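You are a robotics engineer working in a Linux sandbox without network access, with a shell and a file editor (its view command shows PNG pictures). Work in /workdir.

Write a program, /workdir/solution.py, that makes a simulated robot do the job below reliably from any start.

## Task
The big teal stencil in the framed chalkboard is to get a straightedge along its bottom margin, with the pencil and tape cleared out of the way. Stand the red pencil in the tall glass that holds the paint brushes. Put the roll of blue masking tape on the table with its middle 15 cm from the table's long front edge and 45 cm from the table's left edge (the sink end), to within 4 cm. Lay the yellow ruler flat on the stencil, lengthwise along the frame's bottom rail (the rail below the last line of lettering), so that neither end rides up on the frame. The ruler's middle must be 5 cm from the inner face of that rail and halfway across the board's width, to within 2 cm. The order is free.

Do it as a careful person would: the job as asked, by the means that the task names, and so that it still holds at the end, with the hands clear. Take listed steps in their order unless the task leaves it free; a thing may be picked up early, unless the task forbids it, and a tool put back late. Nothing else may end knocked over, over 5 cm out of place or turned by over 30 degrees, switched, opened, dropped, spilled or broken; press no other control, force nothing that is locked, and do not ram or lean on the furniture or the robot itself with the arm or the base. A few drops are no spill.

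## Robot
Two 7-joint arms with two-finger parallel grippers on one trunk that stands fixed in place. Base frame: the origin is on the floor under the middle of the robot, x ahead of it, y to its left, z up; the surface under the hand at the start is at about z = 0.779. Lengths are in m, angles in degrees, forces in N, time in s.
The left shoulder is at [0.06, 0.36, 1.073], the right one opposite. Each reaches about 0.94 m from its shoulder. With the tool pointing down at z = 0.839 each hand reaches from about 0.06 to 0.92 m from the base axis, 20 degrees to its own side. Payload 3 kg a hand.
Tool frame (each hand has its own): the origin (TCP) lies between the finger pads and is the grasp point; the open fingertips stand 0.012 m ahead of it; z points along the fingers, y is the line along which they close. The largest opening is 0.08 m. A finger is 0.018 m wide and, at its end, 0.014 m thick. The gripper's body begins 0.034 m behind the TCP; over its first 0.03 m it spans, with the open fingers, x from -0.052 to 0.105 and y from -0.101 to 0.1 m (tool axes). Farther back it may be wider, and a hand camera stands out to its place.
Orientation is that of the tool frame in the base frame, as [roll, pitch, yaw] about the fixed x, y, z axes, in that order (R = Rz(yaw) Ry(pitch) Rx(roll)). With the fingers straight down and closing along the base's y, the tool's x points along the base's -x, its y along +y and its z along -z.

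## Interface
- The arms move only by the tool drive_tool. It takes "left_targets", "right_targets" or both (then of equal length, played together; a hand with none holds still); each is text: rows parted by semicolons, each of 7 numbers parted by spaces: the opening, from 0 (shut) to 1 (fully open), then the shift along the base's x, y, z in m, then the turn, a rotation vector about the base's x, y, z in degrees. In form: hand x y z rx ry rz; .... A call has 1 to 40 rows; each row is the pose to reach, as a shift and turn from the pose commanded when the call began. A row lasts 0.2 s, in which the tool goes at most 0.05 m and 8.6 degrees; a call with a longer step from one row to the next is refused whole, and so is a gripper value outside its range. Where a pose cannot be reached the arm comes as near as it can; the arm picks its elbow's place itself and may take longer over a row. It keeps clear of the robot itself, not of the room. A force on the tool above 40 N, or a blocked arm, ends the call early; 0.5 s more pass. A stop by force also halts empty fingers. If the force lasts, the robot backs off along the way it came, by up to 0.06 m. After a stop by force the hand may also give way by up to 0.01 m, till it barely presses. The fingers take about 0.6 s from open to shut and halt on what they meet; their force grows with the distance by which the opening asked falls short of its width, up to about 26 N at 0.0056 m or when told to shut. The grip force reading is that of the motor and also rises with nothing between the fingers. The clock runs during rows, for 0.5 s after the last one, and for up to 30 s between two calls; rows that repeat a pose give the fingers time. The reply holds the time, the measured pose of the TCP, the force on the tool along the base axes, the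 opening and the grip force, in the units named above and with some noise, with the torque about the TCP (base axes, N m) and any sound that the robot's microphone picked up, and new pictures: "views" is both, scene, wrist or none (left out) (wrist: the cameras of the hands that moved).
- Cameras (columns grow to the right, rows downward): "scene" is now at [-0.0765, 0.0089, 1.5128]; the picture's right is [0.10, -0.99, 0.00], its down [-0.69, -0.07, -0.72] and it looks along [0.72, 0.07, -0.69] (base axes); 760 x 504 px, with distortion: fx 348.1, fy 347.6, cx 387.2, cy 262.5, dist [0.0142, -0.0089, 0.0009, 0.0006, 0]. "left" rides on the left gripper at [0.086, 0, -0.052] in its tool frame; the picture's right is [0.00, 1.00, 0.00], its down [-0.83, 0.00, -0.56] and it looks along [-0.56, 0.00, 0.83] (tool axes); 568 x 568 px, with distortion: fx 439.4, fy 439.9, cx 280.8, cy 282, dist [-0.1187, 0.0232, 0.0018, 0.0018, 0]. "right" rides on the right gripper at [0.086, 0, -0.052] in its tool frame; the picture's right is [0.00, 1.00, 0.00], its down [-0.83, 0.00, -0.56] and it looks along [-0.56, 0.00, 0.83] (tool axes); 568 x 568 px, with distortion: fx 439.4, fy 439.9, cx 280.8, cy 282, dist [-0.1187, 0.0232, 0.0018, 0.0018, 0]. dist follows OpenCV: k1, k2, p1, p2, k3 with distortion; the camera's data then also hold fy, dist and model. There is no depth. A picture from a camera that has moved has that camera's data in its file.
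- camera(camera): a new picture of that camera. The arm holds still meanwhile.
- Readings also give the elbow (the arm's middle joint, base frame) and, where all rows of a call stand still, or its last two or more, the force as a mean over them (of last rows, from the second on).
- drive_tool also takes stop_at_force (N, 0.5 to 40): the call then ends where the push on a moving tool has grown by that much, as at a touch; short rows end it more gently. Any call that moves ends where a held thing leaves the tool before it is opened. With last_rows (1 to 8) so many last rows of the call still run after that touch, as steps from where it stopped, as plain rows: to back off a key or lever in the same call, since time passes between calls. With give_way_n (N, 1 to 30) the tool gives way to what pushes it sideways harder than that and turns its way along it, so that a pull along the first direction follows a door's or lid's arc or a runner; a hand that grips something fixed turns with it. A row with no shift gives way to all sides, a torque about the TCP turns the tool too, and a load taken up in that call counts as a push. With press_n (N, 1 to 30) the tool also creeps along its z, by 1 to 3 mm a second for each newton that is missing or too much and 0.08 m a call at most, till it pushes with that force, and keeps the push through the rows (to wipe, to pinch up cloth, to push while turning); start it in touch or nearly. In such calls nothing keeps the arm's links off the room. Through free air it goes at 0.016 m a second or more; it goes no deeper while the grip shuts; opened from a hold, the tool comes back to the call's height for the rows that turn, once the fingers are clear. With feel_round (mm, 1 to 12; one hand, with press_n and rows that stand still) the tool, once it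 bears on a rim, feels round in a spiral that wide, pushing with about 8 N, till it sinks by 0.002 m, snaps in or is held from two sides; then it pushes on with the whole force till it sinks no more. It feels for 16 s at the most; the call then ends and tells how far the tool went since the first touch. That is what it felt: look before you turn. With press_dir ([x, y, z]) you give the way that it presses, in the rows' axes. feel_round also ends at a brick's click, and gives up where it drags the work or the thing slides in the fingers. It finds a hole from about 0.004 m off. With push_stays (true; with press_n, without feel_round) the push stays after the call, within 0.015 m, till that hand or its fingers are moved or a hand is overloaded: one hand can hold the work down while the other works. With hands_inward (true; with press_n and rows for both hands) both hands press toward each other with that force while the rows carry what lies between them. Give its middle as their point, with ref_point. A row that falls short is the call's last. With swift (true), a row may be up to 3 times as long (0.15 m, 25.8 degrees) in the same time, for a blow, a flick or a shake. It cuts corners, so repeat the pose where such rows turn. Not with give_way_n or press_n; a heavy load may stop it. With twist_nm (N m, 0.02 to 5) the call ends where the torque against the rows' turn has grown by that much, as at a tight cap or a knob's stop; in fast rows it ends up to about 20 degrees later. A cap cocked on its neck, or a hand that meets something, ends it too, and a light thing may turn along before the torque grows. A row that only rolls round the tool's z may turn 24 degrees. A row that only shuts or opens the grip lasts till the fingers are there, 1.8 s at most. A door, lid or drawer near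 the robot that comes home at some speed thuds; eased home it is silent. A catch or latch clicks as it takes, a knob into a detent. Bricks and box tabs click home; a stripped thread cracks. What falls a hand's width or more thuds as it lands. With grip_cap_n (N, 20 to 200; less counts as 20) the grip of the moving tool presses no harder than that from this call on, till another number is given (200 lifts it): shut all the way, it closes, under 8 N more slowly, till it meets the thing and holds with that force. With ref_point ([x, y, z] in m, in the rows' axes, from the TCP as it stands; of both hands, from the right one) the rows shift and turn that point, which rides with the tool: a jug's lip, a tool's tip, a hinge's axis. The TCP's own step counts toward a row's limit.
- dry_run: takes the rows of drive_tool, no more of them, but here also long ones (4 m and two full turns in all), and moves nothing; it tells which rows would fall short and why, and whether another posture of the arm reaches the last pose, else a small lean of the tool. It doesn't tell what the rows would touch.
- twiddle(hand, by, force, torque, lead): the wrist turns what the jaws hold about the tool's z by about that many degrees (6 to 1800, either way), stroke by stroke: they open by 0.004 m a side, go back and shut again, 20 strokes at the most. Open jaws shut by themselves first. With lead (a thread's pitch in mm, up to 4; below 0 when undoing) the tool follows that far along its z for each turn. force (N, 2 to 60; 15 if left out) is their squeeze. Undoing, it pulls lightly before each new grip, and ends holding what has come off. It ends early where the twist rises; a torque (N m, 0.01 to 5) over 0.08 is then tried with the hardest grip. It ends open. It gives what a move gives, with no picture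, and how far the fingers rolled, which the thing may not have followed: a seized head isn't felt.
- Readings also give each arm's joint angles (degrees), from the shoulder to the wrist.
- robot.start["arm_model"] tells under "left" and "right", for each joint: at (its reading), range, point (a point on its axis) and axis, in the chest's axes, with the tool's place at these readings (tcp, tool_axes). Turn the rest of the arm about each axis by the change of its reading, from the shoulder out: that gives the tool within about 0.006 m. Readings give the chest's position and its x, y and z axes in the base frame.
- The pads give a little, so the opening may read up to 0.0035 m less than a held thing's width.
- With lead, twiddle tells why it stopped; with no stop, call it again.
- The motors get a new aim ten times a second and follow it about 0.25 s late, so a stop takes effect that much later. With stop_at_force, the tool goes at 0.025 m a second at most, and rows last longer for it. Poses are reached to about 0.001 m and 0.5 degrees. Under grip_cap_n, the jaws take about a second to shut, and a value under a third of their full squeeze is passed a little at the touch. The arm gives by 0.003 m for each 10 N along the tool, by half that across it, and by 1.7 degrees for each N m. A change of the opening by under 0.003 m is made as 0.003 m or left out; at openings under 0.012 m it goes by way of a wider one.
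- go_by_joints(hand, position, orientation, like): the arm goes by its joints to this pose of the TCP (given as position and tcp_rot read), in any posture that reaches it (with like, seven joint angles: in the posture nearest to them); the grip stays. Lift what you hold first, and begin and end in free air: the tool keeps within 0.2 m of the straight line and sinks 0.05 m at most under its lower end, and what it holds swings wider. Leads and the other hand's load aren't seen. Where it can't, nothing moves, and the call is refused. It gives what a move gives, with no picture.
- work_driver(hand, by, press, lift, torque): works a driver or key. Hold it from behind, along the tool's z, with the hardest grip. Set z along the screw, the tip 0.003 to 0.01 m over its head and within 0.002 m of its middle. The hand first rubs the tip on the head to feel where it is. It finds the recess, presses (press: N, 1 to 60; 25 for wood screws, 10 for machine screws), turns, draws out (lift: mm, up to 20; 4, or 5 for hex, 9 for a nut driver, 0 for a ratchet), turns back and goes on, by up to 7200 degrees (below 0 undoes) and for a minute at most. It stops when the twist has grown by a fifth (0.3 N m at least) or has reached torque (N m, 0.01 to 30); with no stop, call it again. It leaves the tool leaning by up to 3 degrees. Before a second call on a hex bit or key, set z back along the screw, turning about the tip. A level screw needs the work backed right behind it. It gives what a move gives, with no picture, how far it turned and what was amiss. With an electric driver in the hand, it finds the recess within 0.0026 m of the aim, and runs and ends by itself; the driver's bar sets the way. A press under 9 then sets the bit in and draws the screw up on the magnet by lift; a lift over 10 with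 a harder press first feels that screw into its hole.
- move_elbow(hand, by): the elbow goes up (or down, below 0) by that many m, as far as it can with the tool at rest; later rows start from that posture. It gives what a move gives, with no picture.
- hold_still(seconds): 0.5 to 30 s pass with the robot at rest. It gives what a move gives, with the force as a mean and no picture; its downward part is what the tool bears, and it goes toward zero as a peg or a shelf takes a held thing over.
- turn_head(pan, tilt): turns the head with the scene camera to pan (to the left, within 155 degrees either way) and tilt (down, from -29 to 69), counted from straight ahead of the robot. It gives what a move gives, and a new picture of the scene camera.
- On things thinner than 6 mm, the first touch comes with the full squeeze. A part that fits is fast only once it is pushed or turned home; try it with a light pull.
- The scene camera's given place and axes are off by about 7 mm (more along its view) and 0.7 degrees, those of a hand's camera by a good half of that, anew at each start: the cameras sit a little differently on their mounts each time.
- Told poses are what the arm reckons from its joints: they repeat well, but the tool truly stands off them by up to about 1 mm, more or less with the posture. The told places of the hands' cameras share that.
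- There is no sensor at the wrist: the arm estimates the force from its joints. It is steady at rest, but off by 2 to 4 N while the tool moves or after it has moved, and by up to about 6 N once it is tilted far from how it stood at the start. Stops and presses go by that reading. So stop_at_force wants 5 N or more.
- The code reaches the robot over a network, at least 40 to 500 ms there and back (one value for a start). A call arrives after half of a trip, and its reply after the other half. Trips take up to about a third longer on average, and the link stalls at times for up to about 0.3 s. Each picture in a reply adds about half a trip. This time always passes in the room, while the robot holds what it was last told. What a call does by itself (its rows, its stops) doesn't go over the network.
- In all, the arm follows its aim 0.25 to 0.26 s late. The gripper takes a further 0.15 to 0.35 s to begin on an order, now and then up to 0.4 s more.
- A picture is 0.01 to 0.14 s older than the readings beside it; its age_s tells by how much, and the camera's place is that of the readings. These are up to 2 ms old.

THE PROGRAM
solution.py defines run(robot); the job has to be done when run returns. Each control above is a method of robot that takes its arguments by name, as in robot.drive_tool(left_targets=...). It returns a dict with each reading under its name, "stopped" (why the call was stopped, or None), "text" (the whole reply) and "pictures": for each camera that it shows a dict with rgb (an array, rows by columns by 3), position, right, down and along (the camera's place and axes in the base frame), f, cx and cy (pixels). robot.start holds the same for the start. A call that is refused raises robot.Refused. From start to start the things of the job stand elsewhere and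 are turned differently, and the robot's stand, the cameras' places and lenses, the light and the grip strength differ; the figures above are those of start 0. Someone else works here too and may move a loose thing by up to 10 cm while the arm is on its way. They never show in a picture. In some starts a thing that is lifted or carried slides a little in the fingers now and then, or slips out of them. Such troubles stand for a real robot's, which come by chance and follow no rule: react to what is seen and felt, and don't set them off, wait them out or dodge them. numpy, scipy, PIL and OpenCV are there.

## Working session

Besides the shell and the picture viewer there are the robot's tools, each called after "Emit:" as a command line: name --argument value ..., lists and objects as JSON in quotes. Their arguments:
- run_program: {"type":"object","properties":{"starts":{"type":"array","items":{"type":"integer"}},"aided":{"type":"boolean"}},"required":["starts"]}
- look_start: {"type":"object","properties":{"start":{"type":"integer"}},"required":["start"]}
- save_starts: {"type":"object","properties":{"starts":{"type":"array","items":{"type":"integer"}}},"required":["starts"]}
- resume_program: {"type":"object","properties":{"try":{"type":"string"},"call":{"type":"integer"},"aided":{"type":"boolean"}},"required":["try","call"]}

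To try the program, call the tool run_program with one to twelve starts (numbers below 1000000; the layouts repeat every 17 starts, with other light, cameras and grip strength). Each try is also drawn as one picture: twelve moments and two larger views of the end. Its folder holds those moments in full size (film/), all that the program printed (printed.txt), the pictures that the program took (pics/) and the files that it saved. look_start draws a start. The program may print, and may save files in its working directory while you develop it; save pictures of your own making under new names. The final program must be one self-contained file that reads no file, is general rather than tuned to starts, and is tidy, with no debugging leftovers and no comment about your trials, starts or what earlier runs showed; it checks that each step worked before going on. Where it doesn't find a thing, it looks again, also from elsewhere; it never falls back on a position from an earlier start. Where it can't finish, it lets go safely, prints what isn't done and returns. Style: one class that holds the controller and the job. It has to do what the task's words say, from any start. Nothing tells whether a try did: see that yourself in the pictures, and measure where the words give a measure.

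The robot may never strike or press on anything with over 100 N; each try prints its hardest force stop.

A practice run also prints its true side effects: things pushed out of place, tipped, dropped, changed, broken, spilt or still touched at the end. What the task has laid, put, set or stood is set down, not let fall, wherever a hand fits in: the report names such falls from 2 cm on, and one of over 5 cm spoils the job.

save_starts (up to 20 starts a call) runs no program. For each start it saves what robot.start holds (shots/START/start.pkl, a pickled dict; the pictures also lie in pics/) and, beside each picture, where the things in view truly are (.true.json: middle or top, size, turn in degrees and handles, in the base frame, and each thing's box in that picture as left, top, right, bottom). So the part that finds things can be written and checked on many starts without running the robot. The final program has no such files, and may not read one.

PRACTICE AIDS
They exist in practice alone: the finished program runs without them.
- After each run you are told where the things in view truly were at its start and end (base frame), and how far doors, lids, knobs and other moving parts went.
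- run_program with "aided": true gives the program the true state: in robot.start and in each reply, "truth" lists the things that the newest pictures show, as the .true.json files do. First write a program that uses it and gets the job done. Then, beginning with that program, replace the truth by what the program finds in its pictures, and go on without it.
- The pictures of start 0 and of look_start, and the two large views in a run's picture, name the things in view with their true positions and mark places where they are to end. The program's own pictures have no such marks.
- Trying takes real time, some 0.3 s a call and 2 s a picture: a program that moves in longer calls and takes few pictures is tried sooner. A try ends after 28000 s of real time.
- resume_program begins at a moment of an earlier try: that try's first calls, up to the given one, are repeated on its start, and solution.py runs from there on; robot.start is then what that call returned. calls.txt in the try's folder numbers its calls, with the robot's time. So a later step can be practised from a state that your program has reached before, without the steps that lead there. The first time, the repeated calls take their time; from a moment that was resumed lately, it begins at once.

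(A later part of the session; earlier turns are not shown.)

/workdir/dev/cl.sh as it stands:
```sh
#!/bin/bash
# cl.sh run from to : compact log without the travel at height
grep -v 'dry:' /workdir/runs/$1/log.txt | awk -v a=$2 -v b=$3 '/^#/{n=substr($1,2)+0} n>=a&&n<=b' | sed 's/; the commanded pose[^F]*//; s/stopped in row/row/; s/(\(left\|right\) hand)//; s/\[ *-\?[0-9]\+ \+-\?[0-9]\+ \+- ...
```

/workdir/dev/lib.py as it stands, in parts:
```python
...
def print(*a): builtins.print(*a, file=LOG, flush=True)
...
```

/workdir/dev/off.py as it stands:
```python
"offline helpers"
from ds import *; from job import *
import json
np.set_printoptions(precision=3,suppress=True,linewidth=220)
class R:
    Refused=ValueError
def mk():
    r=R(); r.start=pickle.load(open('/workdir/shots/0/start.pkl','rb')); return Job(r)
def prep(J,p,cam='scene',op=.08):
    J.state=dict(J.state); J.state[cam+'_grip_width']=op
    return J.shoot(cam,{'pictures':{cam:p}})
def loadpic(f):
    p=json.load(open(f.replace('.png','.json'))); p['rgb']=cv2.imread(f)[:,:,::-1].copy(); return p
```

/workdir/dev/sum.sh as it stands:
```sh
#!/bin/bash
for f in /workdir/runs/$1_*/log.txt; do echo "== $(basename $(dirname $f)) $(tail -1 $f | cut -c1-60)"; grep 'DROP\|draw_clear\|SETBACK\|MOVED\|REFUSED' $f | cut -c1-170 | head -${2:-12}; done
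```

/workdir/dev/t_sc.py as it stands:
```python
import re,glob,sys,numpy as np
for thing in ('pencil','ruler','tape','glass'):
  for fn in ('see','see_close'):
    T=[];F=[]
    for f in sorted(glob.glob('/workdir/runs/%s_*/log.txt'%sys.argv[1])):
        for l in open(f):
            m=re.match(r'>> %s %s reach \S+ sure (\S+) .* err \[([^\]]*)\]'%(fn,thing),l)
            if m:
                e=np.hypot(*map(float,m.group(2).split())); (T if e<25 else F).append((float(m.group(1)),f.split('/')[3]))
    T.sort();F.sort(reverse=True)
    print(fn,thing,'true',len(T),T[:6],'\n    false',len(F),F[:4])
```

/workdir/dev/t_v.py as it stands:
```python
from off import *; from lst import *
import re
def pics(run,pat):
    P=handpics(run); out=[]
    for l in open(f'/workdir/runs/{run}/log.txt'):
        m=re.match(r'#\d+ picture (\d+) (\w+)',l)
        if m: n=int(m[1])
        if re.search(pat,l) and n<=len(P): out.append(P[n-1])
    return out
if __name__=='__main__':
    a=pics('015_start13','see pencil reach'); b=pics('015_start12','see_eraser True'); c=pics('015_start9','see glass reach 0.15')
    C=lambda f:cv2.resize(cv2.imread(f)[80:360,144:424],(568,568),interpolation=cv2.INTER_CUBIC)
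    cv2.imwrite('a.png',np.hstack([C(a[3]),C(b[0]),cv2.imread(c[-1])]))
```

Emit:
run_program --starts '[17,19,21,23,25,27,29,31,33,35,37,39]' --aided true

```text
start 17: the program ran to its end; ended at 239 s after 159 calls; force stops 0; side effects: none; picture: runs/016_start17/film.png
truly, at the start (base frame, m): pencil middle [0.731, -0.12, 0.792], turned -70.0 degrees; tall glass middle [0.413, -0.467, 0.854], turned -14.0 degrees; masking tape middle [0.75, 0.07, 0.801], turned -90.0 degrees; wooden table leaf top [0.46, -0.08, 0.779], turned -90.0 degrees; ruler middle [0.435, -0.083, 0.78], turned -85.0 degrees; screen transfer middle [0.803, -0.05, 0.789], its own corners [[0.656, 0.179, 0.789], [0.656, -0.278, 0.789], [0.95, -0.278, 0.789], [0.95, 0.179, 0.789]], 99% lying open; art brush middle [0.43, -0.454, 0.905], turned 36.0 degrees; art brush middle [0.415, -0.445, 0.905], turned 84.0 degrees; art brush middle [0.434, -0.466, 0.905], turned 4.0 degrees; art brush middle [0.403, -0.45, 0.903], turned 81.0 degrees; red paste jar middle [0.714, -0.353, 0.802], turned 5.0 degrees; red paste lid middle [0.683, -0.431, 0.788], turned -90.0 degrees
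truly, at the end (base frame, m): pencil middle [0.4, -0.461, 0.877], turned -72.0 degrees; tall glass middle [0.413, -0.467, 0.854], turned -14.0 degrees; masking tape middle [0.461, 0.299, 0.791], turned -88.0 degrees; wooden table leaf top [0.46, -0.08, 0.779], turned -90.0 degrees; ruler middle [0.709, -0.052, 0.79], turned -90.0 degrees; screen transfer middle [0.803, -0.05, 0.789], its own corners [[0.656, 0.179, 0.789], [0.656, -0.278, 0.789], [0.95, -0.278, 0.789], [0.95, 0.179, 0.789]], 99% lying open; art brush middle [0.434, -0.466, 0.905], turned 5.0 degrees; art brush middle [0.43, -0.454, 0.905], turned 36.0 degrees; art brush middle [0.415, -0.445, 0.905], turned 84.0 degrees; art brush middle [0.404, -0.449, 0.903], turned 79.0 degrees

start 19: the program ran to its end; ended at 394 s after 237 calls; force stops 1, the hardest at 46 N; side effects: none; picture: runs/016_start19/film.png
truly, at the start (base frame, m): pencil middle [0.631, -0.12, 0.792], turned -70.0 degrees; tall glass middle [0.462, -0.461, 0.854], turned -70.0 degrees; masking tape middle [0.65, 0.07, 0.801], turned -90.0 degrees; wooden table leaf top [0.36, -0.08, 0.779], turned -90.0 degrees; ruler middle [0.246, -0.011, 0.78], turned -85.0 degrees; screen transfer middle [0.703, -0.05, 0.789], its own corners [[0.556, 0.179, 0.789], [0.556, -0.278, 0.789], [0.85, -0.278, 0.789], [0.85, 0.179, 0.789]], 99% lying open; art brush middle [0.471, -0.443, 0.903], turned 25.0 degrees; art brush middle [0.481, -0.451, 0.905], turned 28.0 degrees; art brush middle [0.482, -0.468, 0.905], turned -20.0 degrees; art brush middle [0.475, -0.477, 0.905], turned -51.0 degrees
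truly, at the end (base frame, m): pencil middle [0.446, -0.467, 0.878], turned 38.0 degrees; tall glass middle [0.462, -0.461, 0.854], turned -69.0 degrees; masking tape middle [0.361, 0.299, 0.791], turned -79.0 degrees; wooden table leaf top [0.36, -0.08, 0.779], turned -90.0 degrees; ruler middle [0.61, -0.052, 0.79], turned -90.0 degrees; screen transfer middle [0.703, -0.05, 0.789], its own corners [[0.556, 0.178, 0.789], [0.556, -0.279, 0.789], [0.85, -0.279, 0.789], [0.85, 0.178, 0.789]], 99% lying open; art brush middle [0.475, -0.477, 0.905], turned -51.0 degrees; art brush middle [0.482, -0.468, 0.905], turned -20.0 degrees; art brush middle [0.481, -0.451, 0.905], turned 28.0 degrees; art brush middle [0.471, -0.443, 0.903], turned 23.0 degrees; small squeegee middle [0.56, -0.575, 0.782], turned 94.0 degrees

start 21: the program ran to its end; ended at 249 s after 161 calls; force stops 0; side effects: none; picture: runs/016_start21/film.png
truly, at the start (base frame, m): pencil middle [0.681, -0.17, 0.792], turned -70.0 degrees; tall glass middle [0.436, -0.375, 0.854], turned -34.0 degrees; masking tape middle [0.7, 0.02, 0.801], turned -90.0 degrees; wooden table leaf top [0.41, -0.13, 0.779], turned -90.0 degrees; ruler middle [0.331, -0.079, 0.78], turned -85.0 degrees; screen transfer middle [0.753, -0.1, 0.789], its own corners [[0.606, 0.128, 0.789], [0.606, -0.329, 0.789], [0.9, -0.329, 0.789], [0.9, 0.128, 0.789]], 99% lying open; art brush middle [0.446, -0.355, 0.905], turned 64.0 degrees; art brush middle [0.433, -0.355, 0.903], turned 61.0 degrees; art brush middle [0.457, -0.369, 0.905], turned 16.0 degrees; art brush middle [0.456, -0.381, 0.905], turned -16.0 degrees
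truly, at the end (base frame, m): pencil middle [0.433, -0.368, 0.878], turned -121.0 degrees; tall glass middle [0.436, -0.375, 0.854], turned -34.0 degrees; masking tape middle [0.411, 0.247, 0.791], turned -94.0 degrees; wooden table leaf top [0.41, -0.13, 0.779], turned -90.0 degrees; ruler middle [0.66, -0.102, 0.79], turned -90.0 degrees; screen transfer middle [0.753, -0.1, 0.789], its own corners [[0.606, 0.128, 0.789], [0.606, -0.329, 0.789], [0.9, -0.329, 0.789], [0.9, 0.128, 0.789]], 99% lying open; art brush middle [0.456, -0.381, 0.905], turned -16.0 degrees; art brush middle [0.457, -0.369, 0.905], turned 16.0 degrees; art brush middle [0.446, -0.355, 0.905], turned 62.0 degrees; art brush middle [0.433, -0.355, 0.903], turned 61.0 degrees

start 23: the program ran to its end; ended at 366 s after 254 calls; force stops 0; side effects: none; picture: runs/016_start23/film.png
truly, at the start (base frame, m): pencil middle [0.681, -0.12, 0.792], turned -70.0 degrees; tall glass middle [0.44, -0.402, 0.854], turned -165.0 degrees; masking tape middle [0.7, 0.07, 0.801], turned -90.0 degrees; wooden table leaf top [0.41, -0.08, 0.779], turned -90.0 degrees; ruler middle [0.425, 0.0, 0.78], turned -85.0 degrees; screen transfer middle [0.753, -0.05, 0.789], its own corners [[0.606, 0.179, 0.789], [0.606, -0.278, 0.789], [0.9, -0.278, 0.789], [0.9, 0.179, 0.789]], 99% lying open; art brush middle [0.457, -0.413, 0.903], turned -71.0 degrees; art brush middle [0.448, -0.422, 0.905], turned -68.0 degrees; art brush middle [0.431, -0.422, 0.905], turned -116.0 degrees; art brush middle [0.422, -0.413, 0.905], turned -147.0 degrees; red paste jar middle [0.664, -0.353, 0.802], turned 5.0 degrees; red paste lid middle [0.633, -0.431, 0.788], turned -90.0 degrees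; yellow paste jar middle [0.738, -0.348, 0.802], turned 5.0 degrees; yellow paste lid middle [0.731, -0.427, 0.788], turned -90.0 degrees
truly, at the end (base frame, m): pencil middle [0.442, -0.406, 0.874], turned 90.0 degrees; tall glass middle [0.44, -0.402, 0.854], turned -165.0 degrees; masking tape middle [0.411, 0.299, 0.791], turned -92.0 degrees; wooden table leaf top [0.41, -0.08, 0.779], turned -90.0 degrees; ruler middle [0.66, -0.052, 0.79], turned -90.0 degrees; screen transfer middle [0.753, -0.05, 0.789], its own corners [[0.606, 0.179, 0.789], [0.606, -0.278, 0.789], [0.9, -0.279, 0.789], [0.9, 0.178, 0.789]], 99% lying open; art brush middle [0.431, -0.421, 0.905], turned -117.0 degrees; art brush middle [0.45, -0.422, 0.905], turned -57.0 degrees; art brush middle [0.422, -0.413, 0.905], turned -147.0 degrees; art brush middle [0.457, -0.413, 0.903], turned -71.0 degrees

start 25: the program ran to its end; ended at 342 s after 187 calls; force stops 0; side effects: none; picture: runs/016_start25/film.png
truly, at the start (base frame, m): pencil middle [0.631, -0.12, 0.792], turned -70.0 degrees; tall glass middle [0.379, -0.371, 0.854], turned -121.0 degrees; masking tape middle [0.65, 0.07, 0.801], turned -90.0 degrees; wooden table leaf top [0.36, -0.08, 0.779], turned -90.0 degrees; ruler middle [0.306, 0.054, 0.78], turned -85.0 degrees; screen transfer middle [0.703, -0.05, 0.789], its own corners [[0.556, 0.179, 0.789], [0.556, -0.278, 0.789], [0.85, -0.278, 0.789], [0.85, 0.179, 0.789]], 99% lying open; art brush middle [0.398, -0.367, 0.903], turned -26.0 degrees; art brush middle [0.399, -0.379, 0.905], turned -23.0 degrees; art brush middle [0.386, -0.391, 0.905], turned -71.0 degrees; art brush middle [0.374, -0.391, 0.905], turned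 -102.0 degrees
truly, at the end (base frame, m): pencil middle [0.385, -0.379, 0.876], turned 137.0 degrees; tall glass middle [0.379, -0.371, 0.854], turned -120.0 degrees; masking tape middle [0.368, 0.3, 0.791], turned -90.0 degrees; wooden table leaf top [0.36, -0.08, 0.779], turned -90.0 degrees; ruler middle [0.609, -0.052, 0.79], turned -90.0 degrees; screen transfer middle [0.703, -0.05, 0.789], its own corners [[0.556, 0.179, 0.789], [0.556, -0.278, 0.789], [0.85, -0.279, 0.789], [0.85, 0.178, 0.789]], 99% lying open; art brush middle [0.386, -0.391, 0.905], turned -71.0 degrees; art brush middle [0.374, -0.391, 0.905], turned -102.0 degrees; art brush middle [0.4, -0.378, 0.905], turned -13.0 degrees; art brush middle [0.398, -0.367, 0.903], turned -26.0 degrees; small squeegee middle [0.56, -0.575, 0.782], turned 94.0 degrees

start 27: the program ran to its end; ended at 231 s after 167 calls; force stops 0; side effects: none; picture: runs/016_start27/film.png
truly, at the start (base frame, m): pencil middle [0.731, -0.17, 0.792], turned -70.0 degrees; tall glass middle [0.368, -0.315, 0.854], turned -81.0 degrees; masking tape middle [0.75, 0.02, 0.801], turned -90.0 degrees; wooden table leaf top [0.46, -0.13, 0.779], turned -90.0 degrees; ruler middle [0.525, -0.061, 0.78], turned -85.0 degrees; screen transfer middle [0.803, -0.1, 0.789], its own corners [[0.656, 0.129, 0.789], [0.656, -0.328, 0.789], [0.95, -0.328, 0.789], [0.95, 0.129, 0.789]], 99% lying open; art brush middle [0.389, -0.309, 0.905], turned 16.0 degrees; art brush middle [0.386, -0.326, 0.905], turned -32.0 degrees; art brush middle [0.38, -0.299, 0.903], turned 13.0 degrees; art brush middle [0.377, -0.334, 0.905], turned -63.0 degrees
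truly, at the end (base frame, m): pencil middle [0.371, -0.322, 0.878], turned 146.0 degrees; tall glass middle [0.368, -0.315, 0.854], turned -81.0 degrees; masking tape middle [0.461, 0.248, 0.791], turned -89.0 degrees; wooden table leaf top [0.46, -0.13, 0.779], turned -90.0 degrees; ruler middle [0.71, -0.101, 0.79], turned -91.0 degrees; screen transfer middle [0.803, -0.1, 0.789], its own corners [[0.656, 0.129, 0.789], [0.656, -0.328, 0.789], [0.95, -0.328, 0.789], [0.95, 0.129, 0.789]], 99% lying open; art brush middle [0.377, -0.334, 0.905], turned -63.0 degrees; art brush middle [0.387, -0.326, 0.905], turned -29.0 degrees; art brush middle [0.389, -0.309, 0.905], turned 16.0 degrees; art brush middle [0.38, -0.299, 0.903], turned 13.0 degrees

start 29: the program ran to its end; ended at 235 s after 149 calls; force stops 0; side effects: none; picture: runs/016_start29/film.png
truly, at the start (base frame, m): pencil middle [0.681, -0.12, 0.792], turned -70.0 degrees; tall glass middle [0.448, -0.348, 0.854], turned 21.0 degrees; masking tape middle [0.7, 0.07, 0.801], turned -90.0 degrees; wooden table leaf top [0.41, -0.08, 0.779], turned -90.0 degrees; ruler middle [0.299, -0.146, 0.78], turned -85.0 degrees; screen transfer middle [0.753, -0.05, 0.789], its own corners [[0.606, 0.178, 0.789], [0.606, -0.279, 0.789], [0.9, -0.279, 0.789], [0.9, 0.178, 0.789]], 99% lying open; art brush middle [0.455, -0.328, 0.905], turned 70.0 degrees; art brush middle [0.464, -0.335, 0.905], turned 39.0 degrees; art brush middle [0.437, -0.329, 0.905], turned 118.0 degrees; art brush middle [0.43, -0.339, 0.903], turned 115.0 degrees; red paste jar middle [0.664, -0.353, 0.802], turned 5.0 degrees
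truly, at the end (base frame, m): pencil middle [0.451, -0.368, 0.879], turned 104.0 degrees; tall glass middle [0.448, -0.348, 0.854], turned 21.0 degrees; masking tape middle [0.409, 0.301, 0.791], turned -89.0 degrees; wooden table leaf top [0.41, -0.08, 0.779], turned -90.0 degrees; ruler middle [0.659, -0.05, 0.79], turned -90.0 degrees; screen transfer middle [0.753, -0.05, 0.789], its own corners [[0.606, 0.178, 0.789], [0.606, -0.279, 0.789], [0.9, -0.279, 0.789], [0.9, 0.178, 0.789]], 99% lying open; art brush middle [0.43, -0.339, 0.903], turned 115.0 degrees; art brush middle [0.437, -0.329, 0.905], turned 118.0 degrees; art brush middle [0.464, -0.335, 0.905], turned 39.0 degrees; art brush middle [0.455, -0.328, 0.905], turned 70.0 degrees

start 31: the program ran to its end; ended at 209 s after 152 calls; force stops 0; side effects: none; picture: runs/016_start31/film.png
truly, at the start (base frame, m): pencil middle [0.681, -0.12, 0.792], turned -70.0 degrees; tall glass middle [0.429, -0.362, 0.854], turned -11.0 degrees; masking tape middle [0.7, 0.07, 0.801], turned -90.0 degrees; wooden table leaf top [0.41, -0.08, 0.779], turned -90.0 degrees; ruler middle [0.482, 0.06, 0.78], turned -85.0 degrees; screen transfer middle [0.753, -0.05, 0.789], its own corners [[0.606, 0.178, 0.789], [0.606, -0.279, 0.789], [0.9, -0.279, 0.789], [0.9, 0.178, 0.789]], 99% lying open; art brush middle [0.446, -0.348, 0.905], turned 39.0 degrees; art brush middle [0.45, -0.36, 0.905], turned 7.0 degrees; art brush middle [0.43, -0.34, 0.905], turned 87.0 degrees; art brush middle [0.418, -0.345, 0.903], turned 83.0 degrees; red paste jar middle [0.664, -0.353, 0.802], turned 5.0 degrees; yellow paste jar middle [0.738, -0.348, 0.802], turned 5.0 degrees; red paste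 lid middle [0.633, -0.431, 0.788], turned -90.0 degrees; yellow paste lid middle [0.731, -0.427, 0.788], turned -90.0 degrees; hardboard panel middle [0.793, -0.114, 0.781], turned -90.0 degrees
truly, at the end (base frame, m): pencil middle [0.425, -0.376, 0.878], turned 67.0 degrees; tall glass middle [0.429, -0.362, 0.854], turned -11.0 degrees; masking tape middle [0.407, 0.302, 0.791], turned -88.0 degrees; wooden table leaf top [0.41, -0.08, 0.779], turned -90.0 degrees; ruler middle [0.659, -0.05, 0.79], turned -90.0 degrees; screen transfer middle [0.753, -0.05, 0.789], its own corners [[0.606, 0.178, 0.789], [0.606, -0.279, 0.789], [0.9, -0.279, 0.789], [0.9, 0.178, 0.789]], 99% lying open; art brush middle [0.45, -0.36, 0.905], turned 7.0 degrees; art brush middle [0.446, -0.348, 0.905], turned 38.0 degrees; art brush middle [0.418, -0.345, 0.903], turned 83.0 degrees; art brush middle [0.43, -0.34, 0.905], turned 87.0 degrees

start 33: the program ran to its end; ended at 279 s after 184 calls; force stops 0; side effects: none; picture: runs/016_start33/film.png
truly, at the start (base frame, m): pencil middle [0.681, -0.17, 0.792], turned -70.0 degrees; tall glass middle [0.434, -0.498, 0.854], turned -66.0 degrees; masking tape middle [0.7, 0.02, 0.801], turned -90.0 degrees; wooden table leaf top [0.41, -0.13, 0.779], turned -90.0 degrees; ruler middle [0.318, -0.04, 0.78], turned -85.0 degrees; screen transfer middle [0.753, -0.1, 0.789], its own corners [[0.606, 0.128, 0.789], [0.606, -0.329, 0.789], [0.9, -0.329, 0.789], [0.9, 0.128, 0.789]], 99% lying open; art brush middle [0.453, -0.487, 0.905], turned 31.0 degrees; art brush middle [0.442, -0.48, 0.903], turned 28.0 degrees; art brush middle [0.455, -0.504, 0.905], turned -17.0 degrees; art brush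 middle [0.448, -0.514, 0.905], turned -48.0 degrees; red paste jar middle [0.664, -0.403, 0.802], turned 5.0 degrees; red paste lid middle [0.633, -0.481, 0.788], turned -90.0 degrees; yellow paste jar middle [0.738, -0.398, 0.802], turned 5.0 degrees
truly, at the end (base frame, m): pencil middle [0.417, -0.502, 0.878], turned 28.0 degrees; tall glass middle [0.434, -0.498, 0.854], turned -66.0 degrees; masking tape middle [0.407, 0.247, 0.791], turned -89.0 degrees; wooden table leaf top [0.41, -0.13, 0.779], turned -90.0 degrees; ruler middle [0.659, -0.102, 0.79], turned -90.0 degrees; screen transfer middle [0.753, -0.1, 0.789], its own corners [[0.606, 0.128, 0.789], [0.606, -0.329, 0.789], [0.9, -0.329, 0.789], [0.9, 0.128, 0.789]], 99% lying open; art brush middle [0.448, -0.514, 0.905], turned -48.0 degrees; art brush middle [0.455, -0.504, 0.905], turned -17.0 degrees; art brush middle [0.453, -0.487, 0.905], turned 31.0 degrees; art brush middle [0.442, -0.48, 0.903], turned 26.0 degrees

start 35: the program ran to its end; ended at 241 s after 151 calls; force stops 0; side effects: none; picture: runs/016_start35/film.png
truly, at the start (base frame, m): pencil middle [0.631, -0.12, 0.792], turned -70.0 degrees; tall glass middle [0.38, -0.21, 0.854], turned -125.0 degrees; masking tape middle [0.65, 0.07, 0.801], turned -90.0 degrees; wooden table leaf top [0.36, -0.08, 0.779], turned -90.0 degrees; ruler middle [0.251, -0.029, 0.78], turned -85.0 degrees; screen transfer middle [0.703, -0.05, 0.789], its own corners [[0.556, 0.178, 0.789], [0.556, -0.279, 0.789], [0.85, -0.279, 0.789], [0.85, 0.178, 0.789]], 99% lying open; art brush middle [0.4, -0.22, 0.905], turned -28.0 degrees; art brush middle [0.4, -0.207, 0.903], turned -31.0 degrees; art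 brush middle [0.385, -0.231, 0.905], turned -76.0 degrees; art brush middle [0.374, -0.23, 0.905], turned -107.0 degrees; red paste jar middle [0.614, -0.353, 0.802], turned 5.0 degrees
truly, at the end (base frame, m): pencil middle [0.371, -0.2, 0.877], turned -47.0 degrees; tall glass middle [0.38, -0.21, 0.854], turned -125.0 degrees; masking tape middle [0.363, 0.298, 0.791], turned -90.0 degrees; wooden table leaf top [0.36, -0.08, 0.779], turned -90.0 degrees; ruler middle [0.61, -0.049, 0.79], turned -90.0 degrees; screen transfer middle [0.703, -0.05, 0.789], its own corners [[0.556, 0.178, 0.789], [0.556, -0.279, 0.789], [0.85, -0.279, 0.789], [0.85, 0.178, 0.789]], 99% lying open; small squeegee middle [0.56, -0.575, 0.782], turned 94.0 degrees; art brush middle [0.385, -0.231, 0.905], turned -76.0 degrees; art brush middle [0.373, -0.23, 0.905], turned -108.0 degrees; art brush middle [0.4, -0.22, 0.905], turned -27.0 degrees

start 37: the program ran to its end; ended at 319 s after 196 calls; force stops 0; side effects: none; picture: runs/016_start37/film.png
truly, at the start (base frame, m): pencil middle [0.681, -0.17, 0.792], turned -70.0 degrees; tall glass middle [0.424, -0.361, 0.854], turned -163.0 degrees; masking tape middle [0.7, 0.02, 0.801], turned -90.0 degrees; wooden table leaf top [0.41, -0.13, 0.779], turned -90.0 degrees; ruler middle [0.348, -0.059, 0.78], turned -85.0 degrees; screen transfer middle [0.753, -0.1, 0.789], its own corners [[0.606, 0.129, 0.789], [0.606, -0.328, 0.789], [0.9, -0.328, 0.789], [0.9, 0.129, 0.789]], 99% lying open; art brush middle [0.441, -0.371, 0.903], turned -69.0 degrees; art brush middle [0.433, -0.381, 0.905], turned -65.0 degrees; art brush middle [0.416, -0.381, 0.905], turned -113.0 degrees;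 art brush middle [0.407, -0.373, 0.905], turned -145.0 degrees; red paste jar middle [0.664, -0.403, 0.802], turned 5.0 degrees; yellow paste jar middle [0.738, -0.398, 0.802], turned 5.0 degrees; red paste lid middle [0.633, -0.481, 0.788], turned -90.0 degrees
truly, at the end (base frame, m): pencil middle [0.425, -0.341, 0.879], turned -101.0 degrees; tall glass middle [0.424, -0.361, 0.854], turned -163.0 degrees; masking tape middle [0.416, 0.251, 0.791], turned -91.0 degrees; wooden table leaf top [0.41, -0.13, 0.779], turned -90.0 degrees; ruler middle [0.661, -0.101, 0.79], turned -90.0 degrees; screen transfer middle [0.753, -0.1, 0.789], its own corners [[0.606, 0.129, 0.789], [0.606, -0.328, 0.789], [0.9, -0.328, 0.789], [0.9, 0.129, 0.789]], 99% lying open; art brush middle [0.416, -0.381, 0.905], turned -113.0 degrees; art brush middle [0.433, -0.381, 0.905], turned -65.0 degrees; art brush middle [0.407, -0.373, 0.905], turned -145.0 degrees; art brush middle [0.441, -0.371, 0.903], turned -69.0 degrees

start 39: the program ran to its end; ended at 171 s after 144 calls; force stops 0; side effects: none; picture: runs/016_start39/film.png
truly, at the start (base frame, m): pencil middle [0.631, -0.12, 0.792], turned -70.0 degrees; tall glass middle [0.247, -0.082, 0.854], turned -120.0 degrees; masking tape middle [0.65, 0.07, 0.801], turned -90.0 degrees; ruler middle [0.469, 0.145, 0.78], turned -85.0 degrees; screen transfer middle [0.703, -0.05, 0.789], its own corners [[0.556, 0.178, 0.789], [0.556, -0.279, 0.789], [0.85, -0.279, 0.789], [0.85, 0.178, 0.789]], 99% lying open; art brush middle [0.267, -0.09, 0.905], turned -22.0 degrees; art brush middle [0.266, -0.078, 0.903], turned -26.0 degrees; art brush middle [0.254, -0.102, 0.905], turned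 -71.0 degrees; art brush middle [0.242, -0.103, 0.905], turned -102.0 degrees
truly, at the end (base frame, m): pencil middle [0.631, -0.12, 0.792], turned -70.0 degrees; tall glass middle [0.247, -0.082, 0.854], turned -120.0 degrees; masking tape middle [0.65, 0.07, 0.801], turned -90.0 degrees; ruler middle [0.469, 0.145, 0.78], turned -85.0 degrees; screen transfer middle [0.703, -0.05, 0.789], its own corners [[0.556, 0.178, 0.789], [0.556, -0.279, 0.789], [0.85, -0.279, 0.789], [0.85, 0.178, 0.789]], 99% lying open; small squeegee middle [0.56, -0.575, 0.782], turned 94.0 degrees
truly, parts that move: dryer switch slides from 0 (shut) to 12 (open) mm: 0 at the start, 0 to 0 on the way, 0 at the end
Not done: the tape is not in its place, as the glass was not found.
Not done: the pencil does not stand in the glass, as the glass was not found.
Not done: the ruler does not lie along the rail, as the glass was not found.
```

```bash
cd /workdir; dev/sum.sh 016 8; grep '>> see\|calib' runs/016_start39/log.txt | cut -c1-150 | head -50; grep -n -B8 -A6 'above\|exceed\| 4[0-9]\.[0-9]' runs/016_start19/log.txt | grep -v dry | cut -c1-220 | grep -B8 -A6 stopped | head -40
```

```text
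== 016_start17 END 239.1 real 412 pictures 28
== 016_start19 END 394.3 real 691 pictures 38
SETBACK do_tape RuntimeError('the tape slipped out of the fingers') t 103.8
SETBACK do_pencil RuntimeError('the pencil slipped out of the fingers') t 180.9
SETBACK do_ruler RuntimeError('the ruler slipped out of the fingers') t 285.8
   MOVED ruler [0.61, -0.05, 0.79] -> [0.611, -0.051, 0.801] -88.0 141 t 317.2
   MOVED ruler [0.611, -0.051, 0.801] -> [0.613, -0.051, 0.79] -88.0 180 t 321.8
SETBACK do_ruler RuntimeError('the fingers missed the ruler') t 321.8
== 016_start21 END 249.1 real 414 pictures 27
   MOVED masking tape [0.7, 0.02, 0.801] -> [0.704, 0.019, 0.801] -94.0 0 t 85.9
== 016_start23 END 366.2 real 679 pictures 41
SETBACK do_pencil RuntimeError('the pencil slipped out of the fingers') t 122.3
SETBACK do_pencil RuntimeError('the pencil slipped out of the fingers') t 156.0
SETBACK do_ruler RuntimeError('the ruler slipped out of the fingers') t 276.3
SETBACK do_ruler RuntimeError('the ruler slipped out of the fingers') t 303.9
== 016_start25 END 341.4 real 500 pictures 32
SETBACK do_ruler RuntimeError('the ruler slipped out of the fingers') t 230.0
   MOVED ruler [0.306, -0.015, 0.78] -> [0.256, 0.025, 0.78] -89.0 0 t 254.2
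   MOVED ruler [0.256, 0.025, 0.78] -> [0.24, 0.037, 0.78] -89.0 0 t 254.2
SETBACK do_ruler RuntimeError('the ruler has moved') t 254.2
== 016_start27 END 230.7 real 418 pictures 27
== 016_start29 END 234.8 real 379 pictures 26
== 016_start31 END 209.1 real 365 pictures 27
== 016_start33 END 278.8 real 447 pictures 31
   MOVED ruler [0.318, -0.04, 0.78] -> [0.378, -0.027, 0.78] -84.0 0 t 189.0
SETBACK do_ruler RuntimeError('the fingers missed the ruler') t 197.8
== 016_start35 END 241.1 real 425 pictures 27
== 016_start37 END 319.1 real 510 pictures 33
SETBACK do_pencil RuntimeError('the pencil slipped out of the fingers') t 136.1
SETBACK do_ruler RuntimeError('the ruler slipped out of the fingers') t 236.2
== 016_start39 END 170.5 real 232 pictures 35
SETBACK survey LookupError('the glass was not found') t 166.5
>> see_stencil [ 0.7219 -0.0425  1.1017]
>> calibrate right [-3.3515 10.8929 -2.7624  0.5307  3.2791 -3.5936]
>> calibrate left [-5.1931  0.4304  7.7728 -1.0595  2.1787 -3.0714]
>> see_frame (array([ 0.5548, -0.0522, -0.0796]), np.float64(0.2364883637475917))
>> see_corner [0.212 0.749 0.   ]
>> see ruler reach 0.25 sure 1.78 [  0.4678   0.1445 -85.    ] err [-1.2 -0.5] ang -85.0
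>> see glass reach 0.25 sure 0.94 [ 0.246 -0.082  0.   ] err [-1. -0.] ang -120.0
>> see glass reach 0.25 sure 0.64 [0.816 0.516 0.   ] err [569. 598.] ang -120.0
>> see glass reach 0.25 sure 0.13 [ 0.255 -0.244  0.   ] err [   8. -162.] ang -120.0
>> see glass reach 0.25 sure 0.19 [ 0.551 -0.019  0.   ] err [304.  63.] ang -120.0
>> see glass reach 0.25 sure 0.15 [0.479 0.15  0.   ] err [232. 232.] ang -120.0
>> see glass reach 0.25 sure 0.34 [ 0.686 -0.332  0.   ] err [ 439. -250.] ang -120.0
>> see glass reach 0.25 sure 0.19 [0.567 0.107 0.   ] err [320. 189.] ang -120.0
>> see glass reach 0.25 sure 0.13 [ 0.491 -0.459  0.   ] err [ 244. -377.] ang -120.0
>> see glass reach 0.25 sure 0.21 [ 0.668 -0.042  0.   ] err [421.  40.] ang -120.0
>> see glass reach 0.25 sure 0.37 [ 0.727 -0.331  0.   ] err [ 480. -249.] ang -120.0
>> see glass reach 0.25 sure 0.44 [ 0.561 -0.452  0.   ] err [ 314. -370.] ang -120.0
>> see glass reach 0.25 sure 0.14 [0.253 0.32  0.   ] err [  6. 402.] ang -120.0
>> see glass reach 0.25 sure 0.17 [0.639 0.043 0.   ] err [392. 125.] ang -120.0
>> see glass reach 0.25 sure 0.12 [0.552 0.237 0.   ] err [305. 319.] ang -120.0
>> see glass reach 0.25 sure 0.50 [ 0.718 -0.41   0.   ] err [ 471. -328.] ang -120.0
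>> see glass reach 0.25 sure 0.15 [ 0.444 -0.748  0.   ] err [ 197. -666.] ang -120.0
>> see glass reach 0.25 sure 0.19 [0.809 0.465 0.   ] err [562. 547.] ang -120.0
>> see glass reach 0.25 sure 0.12 [ 0.957 -0.418  0.   ] err [ 710. -336.] ang -120.0
>> see glass reach 0.25 sure 0.18 [ 0.645 -0.657  0.   ] err [ 398. -575.] ang -120.0
>> see glass reach 0.25 sure 0.11 [0.243 0.517 0.   ] err [ -4. 599.] ang -120.0
>> see glass reach 0.25 sure 0.13 [0.526 0.711 0.   ] err [279. 793.] ang -120.0
>> see glass reach 0.25 sure 0.25 [ 0.958 -0.507  0.   ] err [ 711. -425.] ang -120.0
>> see glass reach 0.25 sure 0.20 [ 0.694 -0.604  0.   ] err [ 447. -522.] ang -120.0
>> see glass reach 0.25 sure 0.51 [0.92  0.462 0.   ] err [673. 544.] ang -120.0
>> see glass reach 0.25 sure 0.30 [0.908 0.646 0.   ] err [661. 728.] ang -120.0
>> see glass reach 0.25 sure 0.46 [0.912 0.645 0.   ] err [665. 727.] ang -120.0
```

```bash
cd /workdir/dev; python t_sc.py '01[0-9]' ; python - <<'EOF'
from t_v import *
a=pics('016_start39','see glass reach')
C=lambda f:cv2.resize(cv2.imread(f)[120:300,194:374],(568,568),interpolation=cv2.INTER_CUBIC)
cv2.imwrite('a.png',np.hstack([cv2.imread(a[0]),C(a[0]),cv2.imread(a[1])]))
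EOF
cd ..; dev/cl.sh 016_start19 185 205 | head -40
```

```text
see pencil true 224 [(0.43, '015_start13'), (0.44, '015_start13'), (0.78, '015_start13'), (0.8, '015_start13'), (0.89, '015_start13'), (0.9, '015_start13')] 
    false 180 [(1.4, '011_start4'), (1.39, '011_start4'), (1.39, '011_start4'), (1.38, '011_start4')]
see_close pencil true 86 [(1.74, '015_start8'), (1.79, '011_start8'), (1.82, '010_start8'), (1.85, '010_start12'), (1.86, '015_start8'), (2.05, '015_start12')] 
    false 0 []
see ruler true 405 [(1.15, '016_start37'), (1.18, '016_start37'), (1.23, '016_start37'), (1.36, '015_start10'), (1.37, '016_start37'), (1.4, '016_start37')] 
    false 0 []
see_close ruler true 104 [(0.02, '010_start15'), (0.19, '010_start15'), (0.26, '010_start15'), (2.18, '011_start10'), (2.37, '011_start6'), (2.79, '016_start19')] 
    false 7 [(3.35, '010_start15'), (3.28, '010_start1'), (3.08, '010_start3'), (3.05, '011_start4')]
see tape true 249 [(2.47, '011_start6'), (2.53, '011_start12'), (2.72, '011_start6'), (2.74, '010_start15'), (2.78, '011_start14'), (2.81, '016_start37')] 
    false 1 [(0.52, '012_start0')]
see_close tape true 63 [(0.66, '010_start9'), (1.42, '016_start19'), (1.5, '016_start19'), (1.58, '010_start13'), (1.62, '016_start37'), (1.65, '010_start13')] 
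    false 19 [(1.0, '010_start15'), (1.0, '010_start15'), (0.99, '010_start15'), (0.99, '010_start15')]
see glass true 377 [(0.94, '016_start39'), (1.78, '010_start12'), (1.86, '010_start12'), (1.9, '016_start23'), (1.97, '015_start6'), (2.0, '010_start12')] 
    false 26 [(0.64, '016_start39'), (0.63, '015_start13'), (0.51, '016_start39'), (0.5, '016_start39')]
see_close glass true 0 [] 
    false 0 []
#185 306.0 l [ 0.6103 -0.0496  0.8497]  F [-1.6, 0.9, 0.3] w 0.045  
>> see_close ruler reach 0 sure 2.79 [  0.6102  -0.0497 -88.    ] err [0.2 0.3] ang -88.0
#187 309.7 l [ 0.6103 -0.0505  0.8069]  F [-0.8, 0.5, 0.5] w 0.045  
#188 312.1 l [ 0.6108 -0.0503  0.8023] row 8 : TOUCHF [-0.3, -0.9, 1.3] w 0.045  
#189 313.1 l [ 0.6107 -0.0505  0.8023]  F [-0.3, -0.9, 1.2] w 0.045  
#190 314.2 l [ 0.6107 -0.0507  0.8025]  F [-1.9, -0.5, 0.2] w 0.045  
#191 315.2 l [ 0.6106 -0.0505  0.8033]  F [-0.9, -1.2, 0.6] w 0.045  
   MOVED ruler [0.61, -0.05, 0.79] -> [0.611, -0.051, 0.801] -88.0 141 t 317.2
#192 317.2 l [ 0.6099 -0.05    0.8024] row 3 : the force on the tool passed its limit at 46 N (th F [-1.3, 0.5, 2.3] w 0.0252  
#193 318.2 l [ 0.6095 -0.0498  0.8033]  F [-1.2, -0.1, 0.6] w 0.0282  
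#194 319.9 l [ 0.6097 -0.0507  0.8036]  F [-1.0, 0.6, 0.6] w 0.0273  
   MOVED ruler [0.611, -0.051, 0.801] -> [0.613, -0.051, 0.79] -88.0 180 t 321.8
#195 321.8 l [ 0.6097 -0.0507  0.8037]  F [-1.0, 0.5, 0.7] w 0.0453  
SETBACK do_ruler RuntimeError('the fingers missed the ruler') t 321.8
>> see ruler reach 0.25 sure 1.80 [  0.6136  -0.0495 -88.    ] err [0.6 1.5] ang -88.0
>> choose_hand ('left', array([  0,   0, 180]))
#204 342.5 l [ 0.613  -0.05    0.8514]  F [-0.6, -0.4, -1.5] w 0.045  
>> see_close ruler reach 0 sure 2.96 [  0.6136  -0.0495 -88.    ] err [0.6 1.5] ang -88.0
```

View /workdir/dev/a.png

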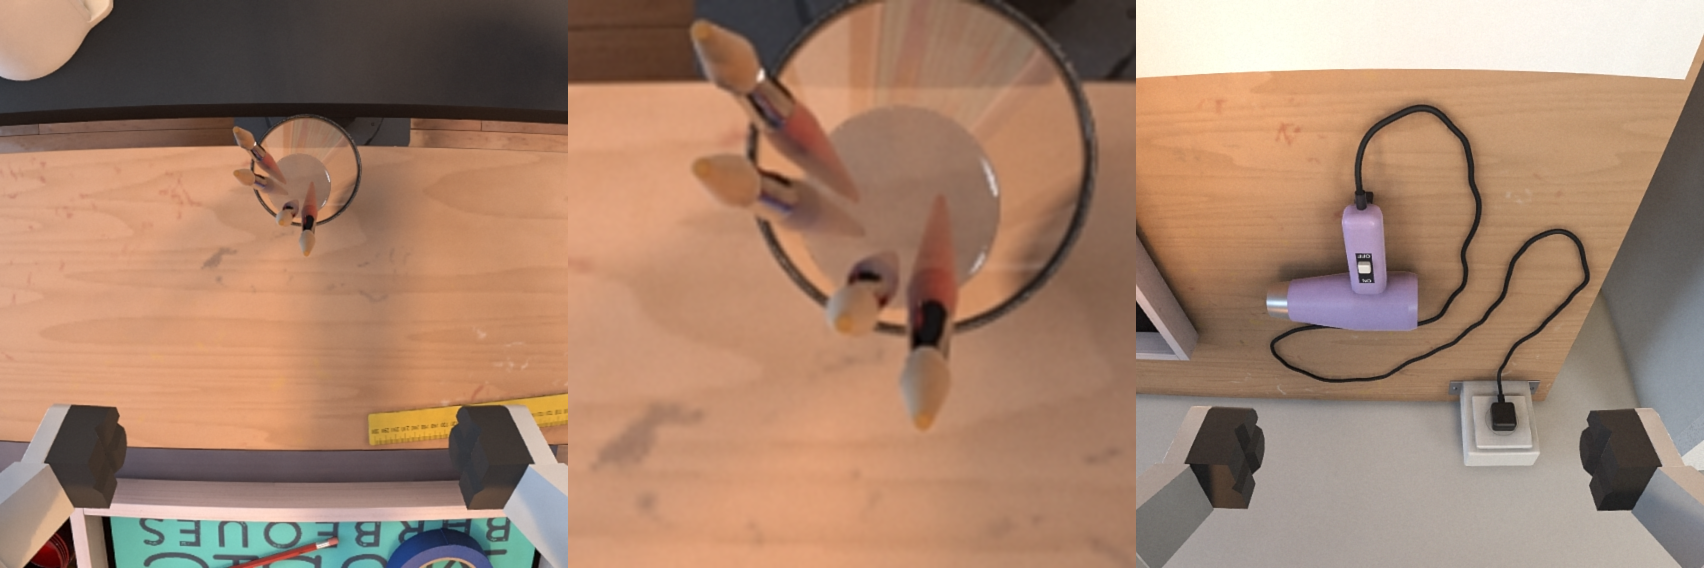

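```bash
cd /workdir; dev/cl.sh 015_start10 112 130 | head -30; python - <<'EOF'
import re,glob
# ruler picks on the stencil: z at closing and result
for f in sorted(glob.glob('/workdir/runs/01[0-6]_*/log.txt')):
    L=open(f).read().split('\n')
    for i,l in enumerate(L):
        if l.startswith('>> see_close ruler') :
            x=float(re.search(r'\[\s*(\S+)',l)[1])
            if x<0.57: continue
            out=[]
            for k in L[i+1:i+14]:
                m=re.match(r'#(\d+) \S+ \w \[\s*\S+\s+\S+\s+([\d.]+)\s*\](.*) w (\S+)',k)
                if m:
                    out.append(m[2]+('T' if 'TOUCH' in m[3] else '!' if 'limit' in m[3] else '')+('' if float(m[4])>.044 else '/'+m[4]))
                    if float(m[4])<.044: break
            print(f.split('/')[3],x,*out)
EOF
```

```text
>> see pencil reach 0.25 sure 1.21 [  0.7107  -0.1511 -38.5   ] err [5.7 0.9] ang -36.0
>> see pencil reach 0.25 sure 1.25 [  0.7078  -0.151  -37.5   ] err [2.8 1. ] ang -36.0
>> choose_hand ('right', array([0.06, 0.  , 0.  ]))
#120 167.7 r [ 0.7553 -0.1872  0.8911]  F [-0.8, 0.3, -0.2] w 0.0225  
#121 172.8 r [ 0.7553 -0.1879  0.8066]  F [0.7, -0.2, -0.5] w 0.0225  
#122 175.1 r [ 0.7556 -0.1878  0.8005] row 8 : TOUCHF [0.5, -0.4, 1.3] w 0.0225  
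   MOVED screen transfer [0.803, -0.1, 0.789] -> [0.81, -0.094, 0.789] None None t 177.0
#123 177.0 r [ 0.756  -0.1879  0.8026]  F [0.5, -0.7, 3.4] w 0.0061  
   MOVED screen transfer [0.81, -0.094, 0.789] -> [0.802, -0.094, 0.812] None None t 178.4
#124 178.4 r [ 0.7556 -0.1867  0.8687]  F [0.6, 3.5, -2.0] w 0.0059  rel [ 0.0595 -0.0008 -0.0103] -38.0 94
   MOVED screen transfer [0.802, -0.094, 0.812] -> [0.819, -0.171, 0.818] None None t 180.2
#126 180.2 r [ 0.7716 -0.2771  0.8683]  F [-0.5, -0.6, -0.2] w 0.0059  rel [ 0.0591 -0.0003 -0.0106] -60.0 95
   MOVED screen transfer [0.819, -0.171, 0.818] -> [0.817, -0.162, 0.806] None None t 184.1
#127 184.1 r [ 0.7719 -0.277   0.8147] row 15 : TOUCHF [0.9, 0.1, 0.7] w 0.0059  rel [ 0.06    0.     -0.0102] -60.0 95
#128 185.2 r [ 0.772  -0.2771  0.8119]  F [1.2, 1.0, 3.8] w 0.0059  rel [ 0.0593 -0.0005 -0.0101] -60.0 94
#129 187.9 r [ 0.7721 -0.2767  0.8051] row 10 : TOUCHF [1.1, -0.2, 0.3] w 0.0059  rel [ 0.0593 -0.     -0.0101] -60.0 95
#130 188.8 r [ 0.7722 -0.2776  0.8067]  F [0.3, 0.5, -0.6] w 0.0059  rel [ 0.0593 -0.0003 -0.0102] -61.0 95
   now pencil [0.743, -0.226, 0.817] -> [0.744, -0.225, 0.805] -62.0 93 t 190.6
010_start15 0.6451 0.808 0.8016T 0.8032 0.8024/0.0328
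010_start15 0.6381 0.8097 0.8019T 0.803 0.804/0.0
010_start15 0.6362 0.8086 0.802T 0.8028 0.8027/0.0328
010_start15 0.6381 0.8074 0.8016T 0.8016 0.8029 0.804!/0.0
010_start15 0.6311 0.8087 0.8019T 0.8031 0.8031/0.0328
010_start15 0.6366 0.809 0.8018T 0.802 0.8028 0.8032/0.0328
010_start15 0.6368 0.8082 0.8019T 0.8031 0.8024/0.0328
010_start15 0.6381 0.808 0.802T 0.8029 0.8039/0.0
010_start15 0.6292 0.8088 0.8017T 0.8017 0.8031 0.8037/0.0
010_start15 0.6294 0.8086 0.8019T 0.8024 0.8058/0.0
010_start15 0.6182 0.8093 0.8016T 0.8027 0.8022/0.0328
010_start15 0.6505 0.809 0.8017T 0.8027 0.8028/0.0328
010_start15 0.6496 0.8095 0.8019T 0.803 0.8027/0.0328
010_start15 0.6505 0.8089 0.8018T 0.8028 0.8029!/0.0029
010_start15 0.6059 1.0985 1.0987 1.0991 0.8516
010_start15 0.6602 1.0985 1.0999 1.0982 0.8519
010_start15 0.61 1.0981 1.0995 1.0999 0.8505
010_start15 0.6569 1.0995 1.0985 1.0988 0.8518
010_start15 0.6569 1.0986 1.1887
011_start10 0.6972 0.8073 0.8014T 0.8025 0.8025/0.033
011_start12 0.6768 0.8068 0.8017T 0.8024 0.8026/0.0328
011_start14 0.6806 0.8071 0.8024T 0.8024 0.8038 0.8117!/0.0
011_start14 0.6774 0.8059 0.8023T 0.8035 0.8031/0.0327
011_start2 0.6317 0.8067 0.8021T 0.8026 0.8023/0.0328
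011_start4 0.677 0.8068 0.8019T 0.802 0.8035 0.804!/0.0207
011_start4 0.6727 0.8073 0.8018T 0.803 0.8023/0.0331
011_start6 0.6674 0.8071 0.8008T 0.8019 0.8018/0.0328
012_start0 0.709 0.8078 0.8079T 0.8079 0.8082 0.808/0.0
012_start0 0.7091 0.808T 0.8075T 0.8081 0.8079/0.0
012_start0 0.7087 0.8075 0.8074T 0.8076 0.8075 0.8075 0.8075 0.8084 0.8081/0.0
012_start0 0.7084 0.8073 0.8071T 0.8075 0.8073/0.0
012_start0 0.7082 0.8077 0.8078T 0.808 0.8078 0.808 0.8094 0.8093/0.0
012_start0 0.7079 0.8078T 0.8075T 0.808 0.8081/0.0
012_start0 0.708 0.8079 0.8076T 0.808 0.8081/0.0
012_start0 0.7301 0.8079 0.8077T 0.8081 0.8082/0.0
012_start0 0.7217 0.8077 0.8079T 0.8079 0.8079 0.808 0.8091 0.8092/0.0
012_start0 0.7041 0.8064 0.8017T 0.8017 0.8028 0.8028/0.0329
015_start10 0.7242 0.807 0.8016T 0.8019/0.033
015_start12 0.6803 0.807 0.8016T 0.8014/0.033
015_start14 0.6592 0.8063 0.8022T 0.8023/0.033
015_start16 0.6766 0.8069 0.8019T 0.8018/0.0331
015_start2 0.6293 0.8075 0.8018T 0.8019/0.033
015_start4 0.6656 0.8064 0.802T 0.802/0.0331
015_start8 0.6039 0.807 0.8025T 0.8027/0.033
015_start9 0.7052 0.8069 0.8017T 0.8018/0.033
016_start19 0.6102 0.8069 0.8023T 0.8023 0.8025 0.8033 0.8024!/0.0252
016_start19 0.6136 0.8069 0.8024T 0.8026/0.033
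```

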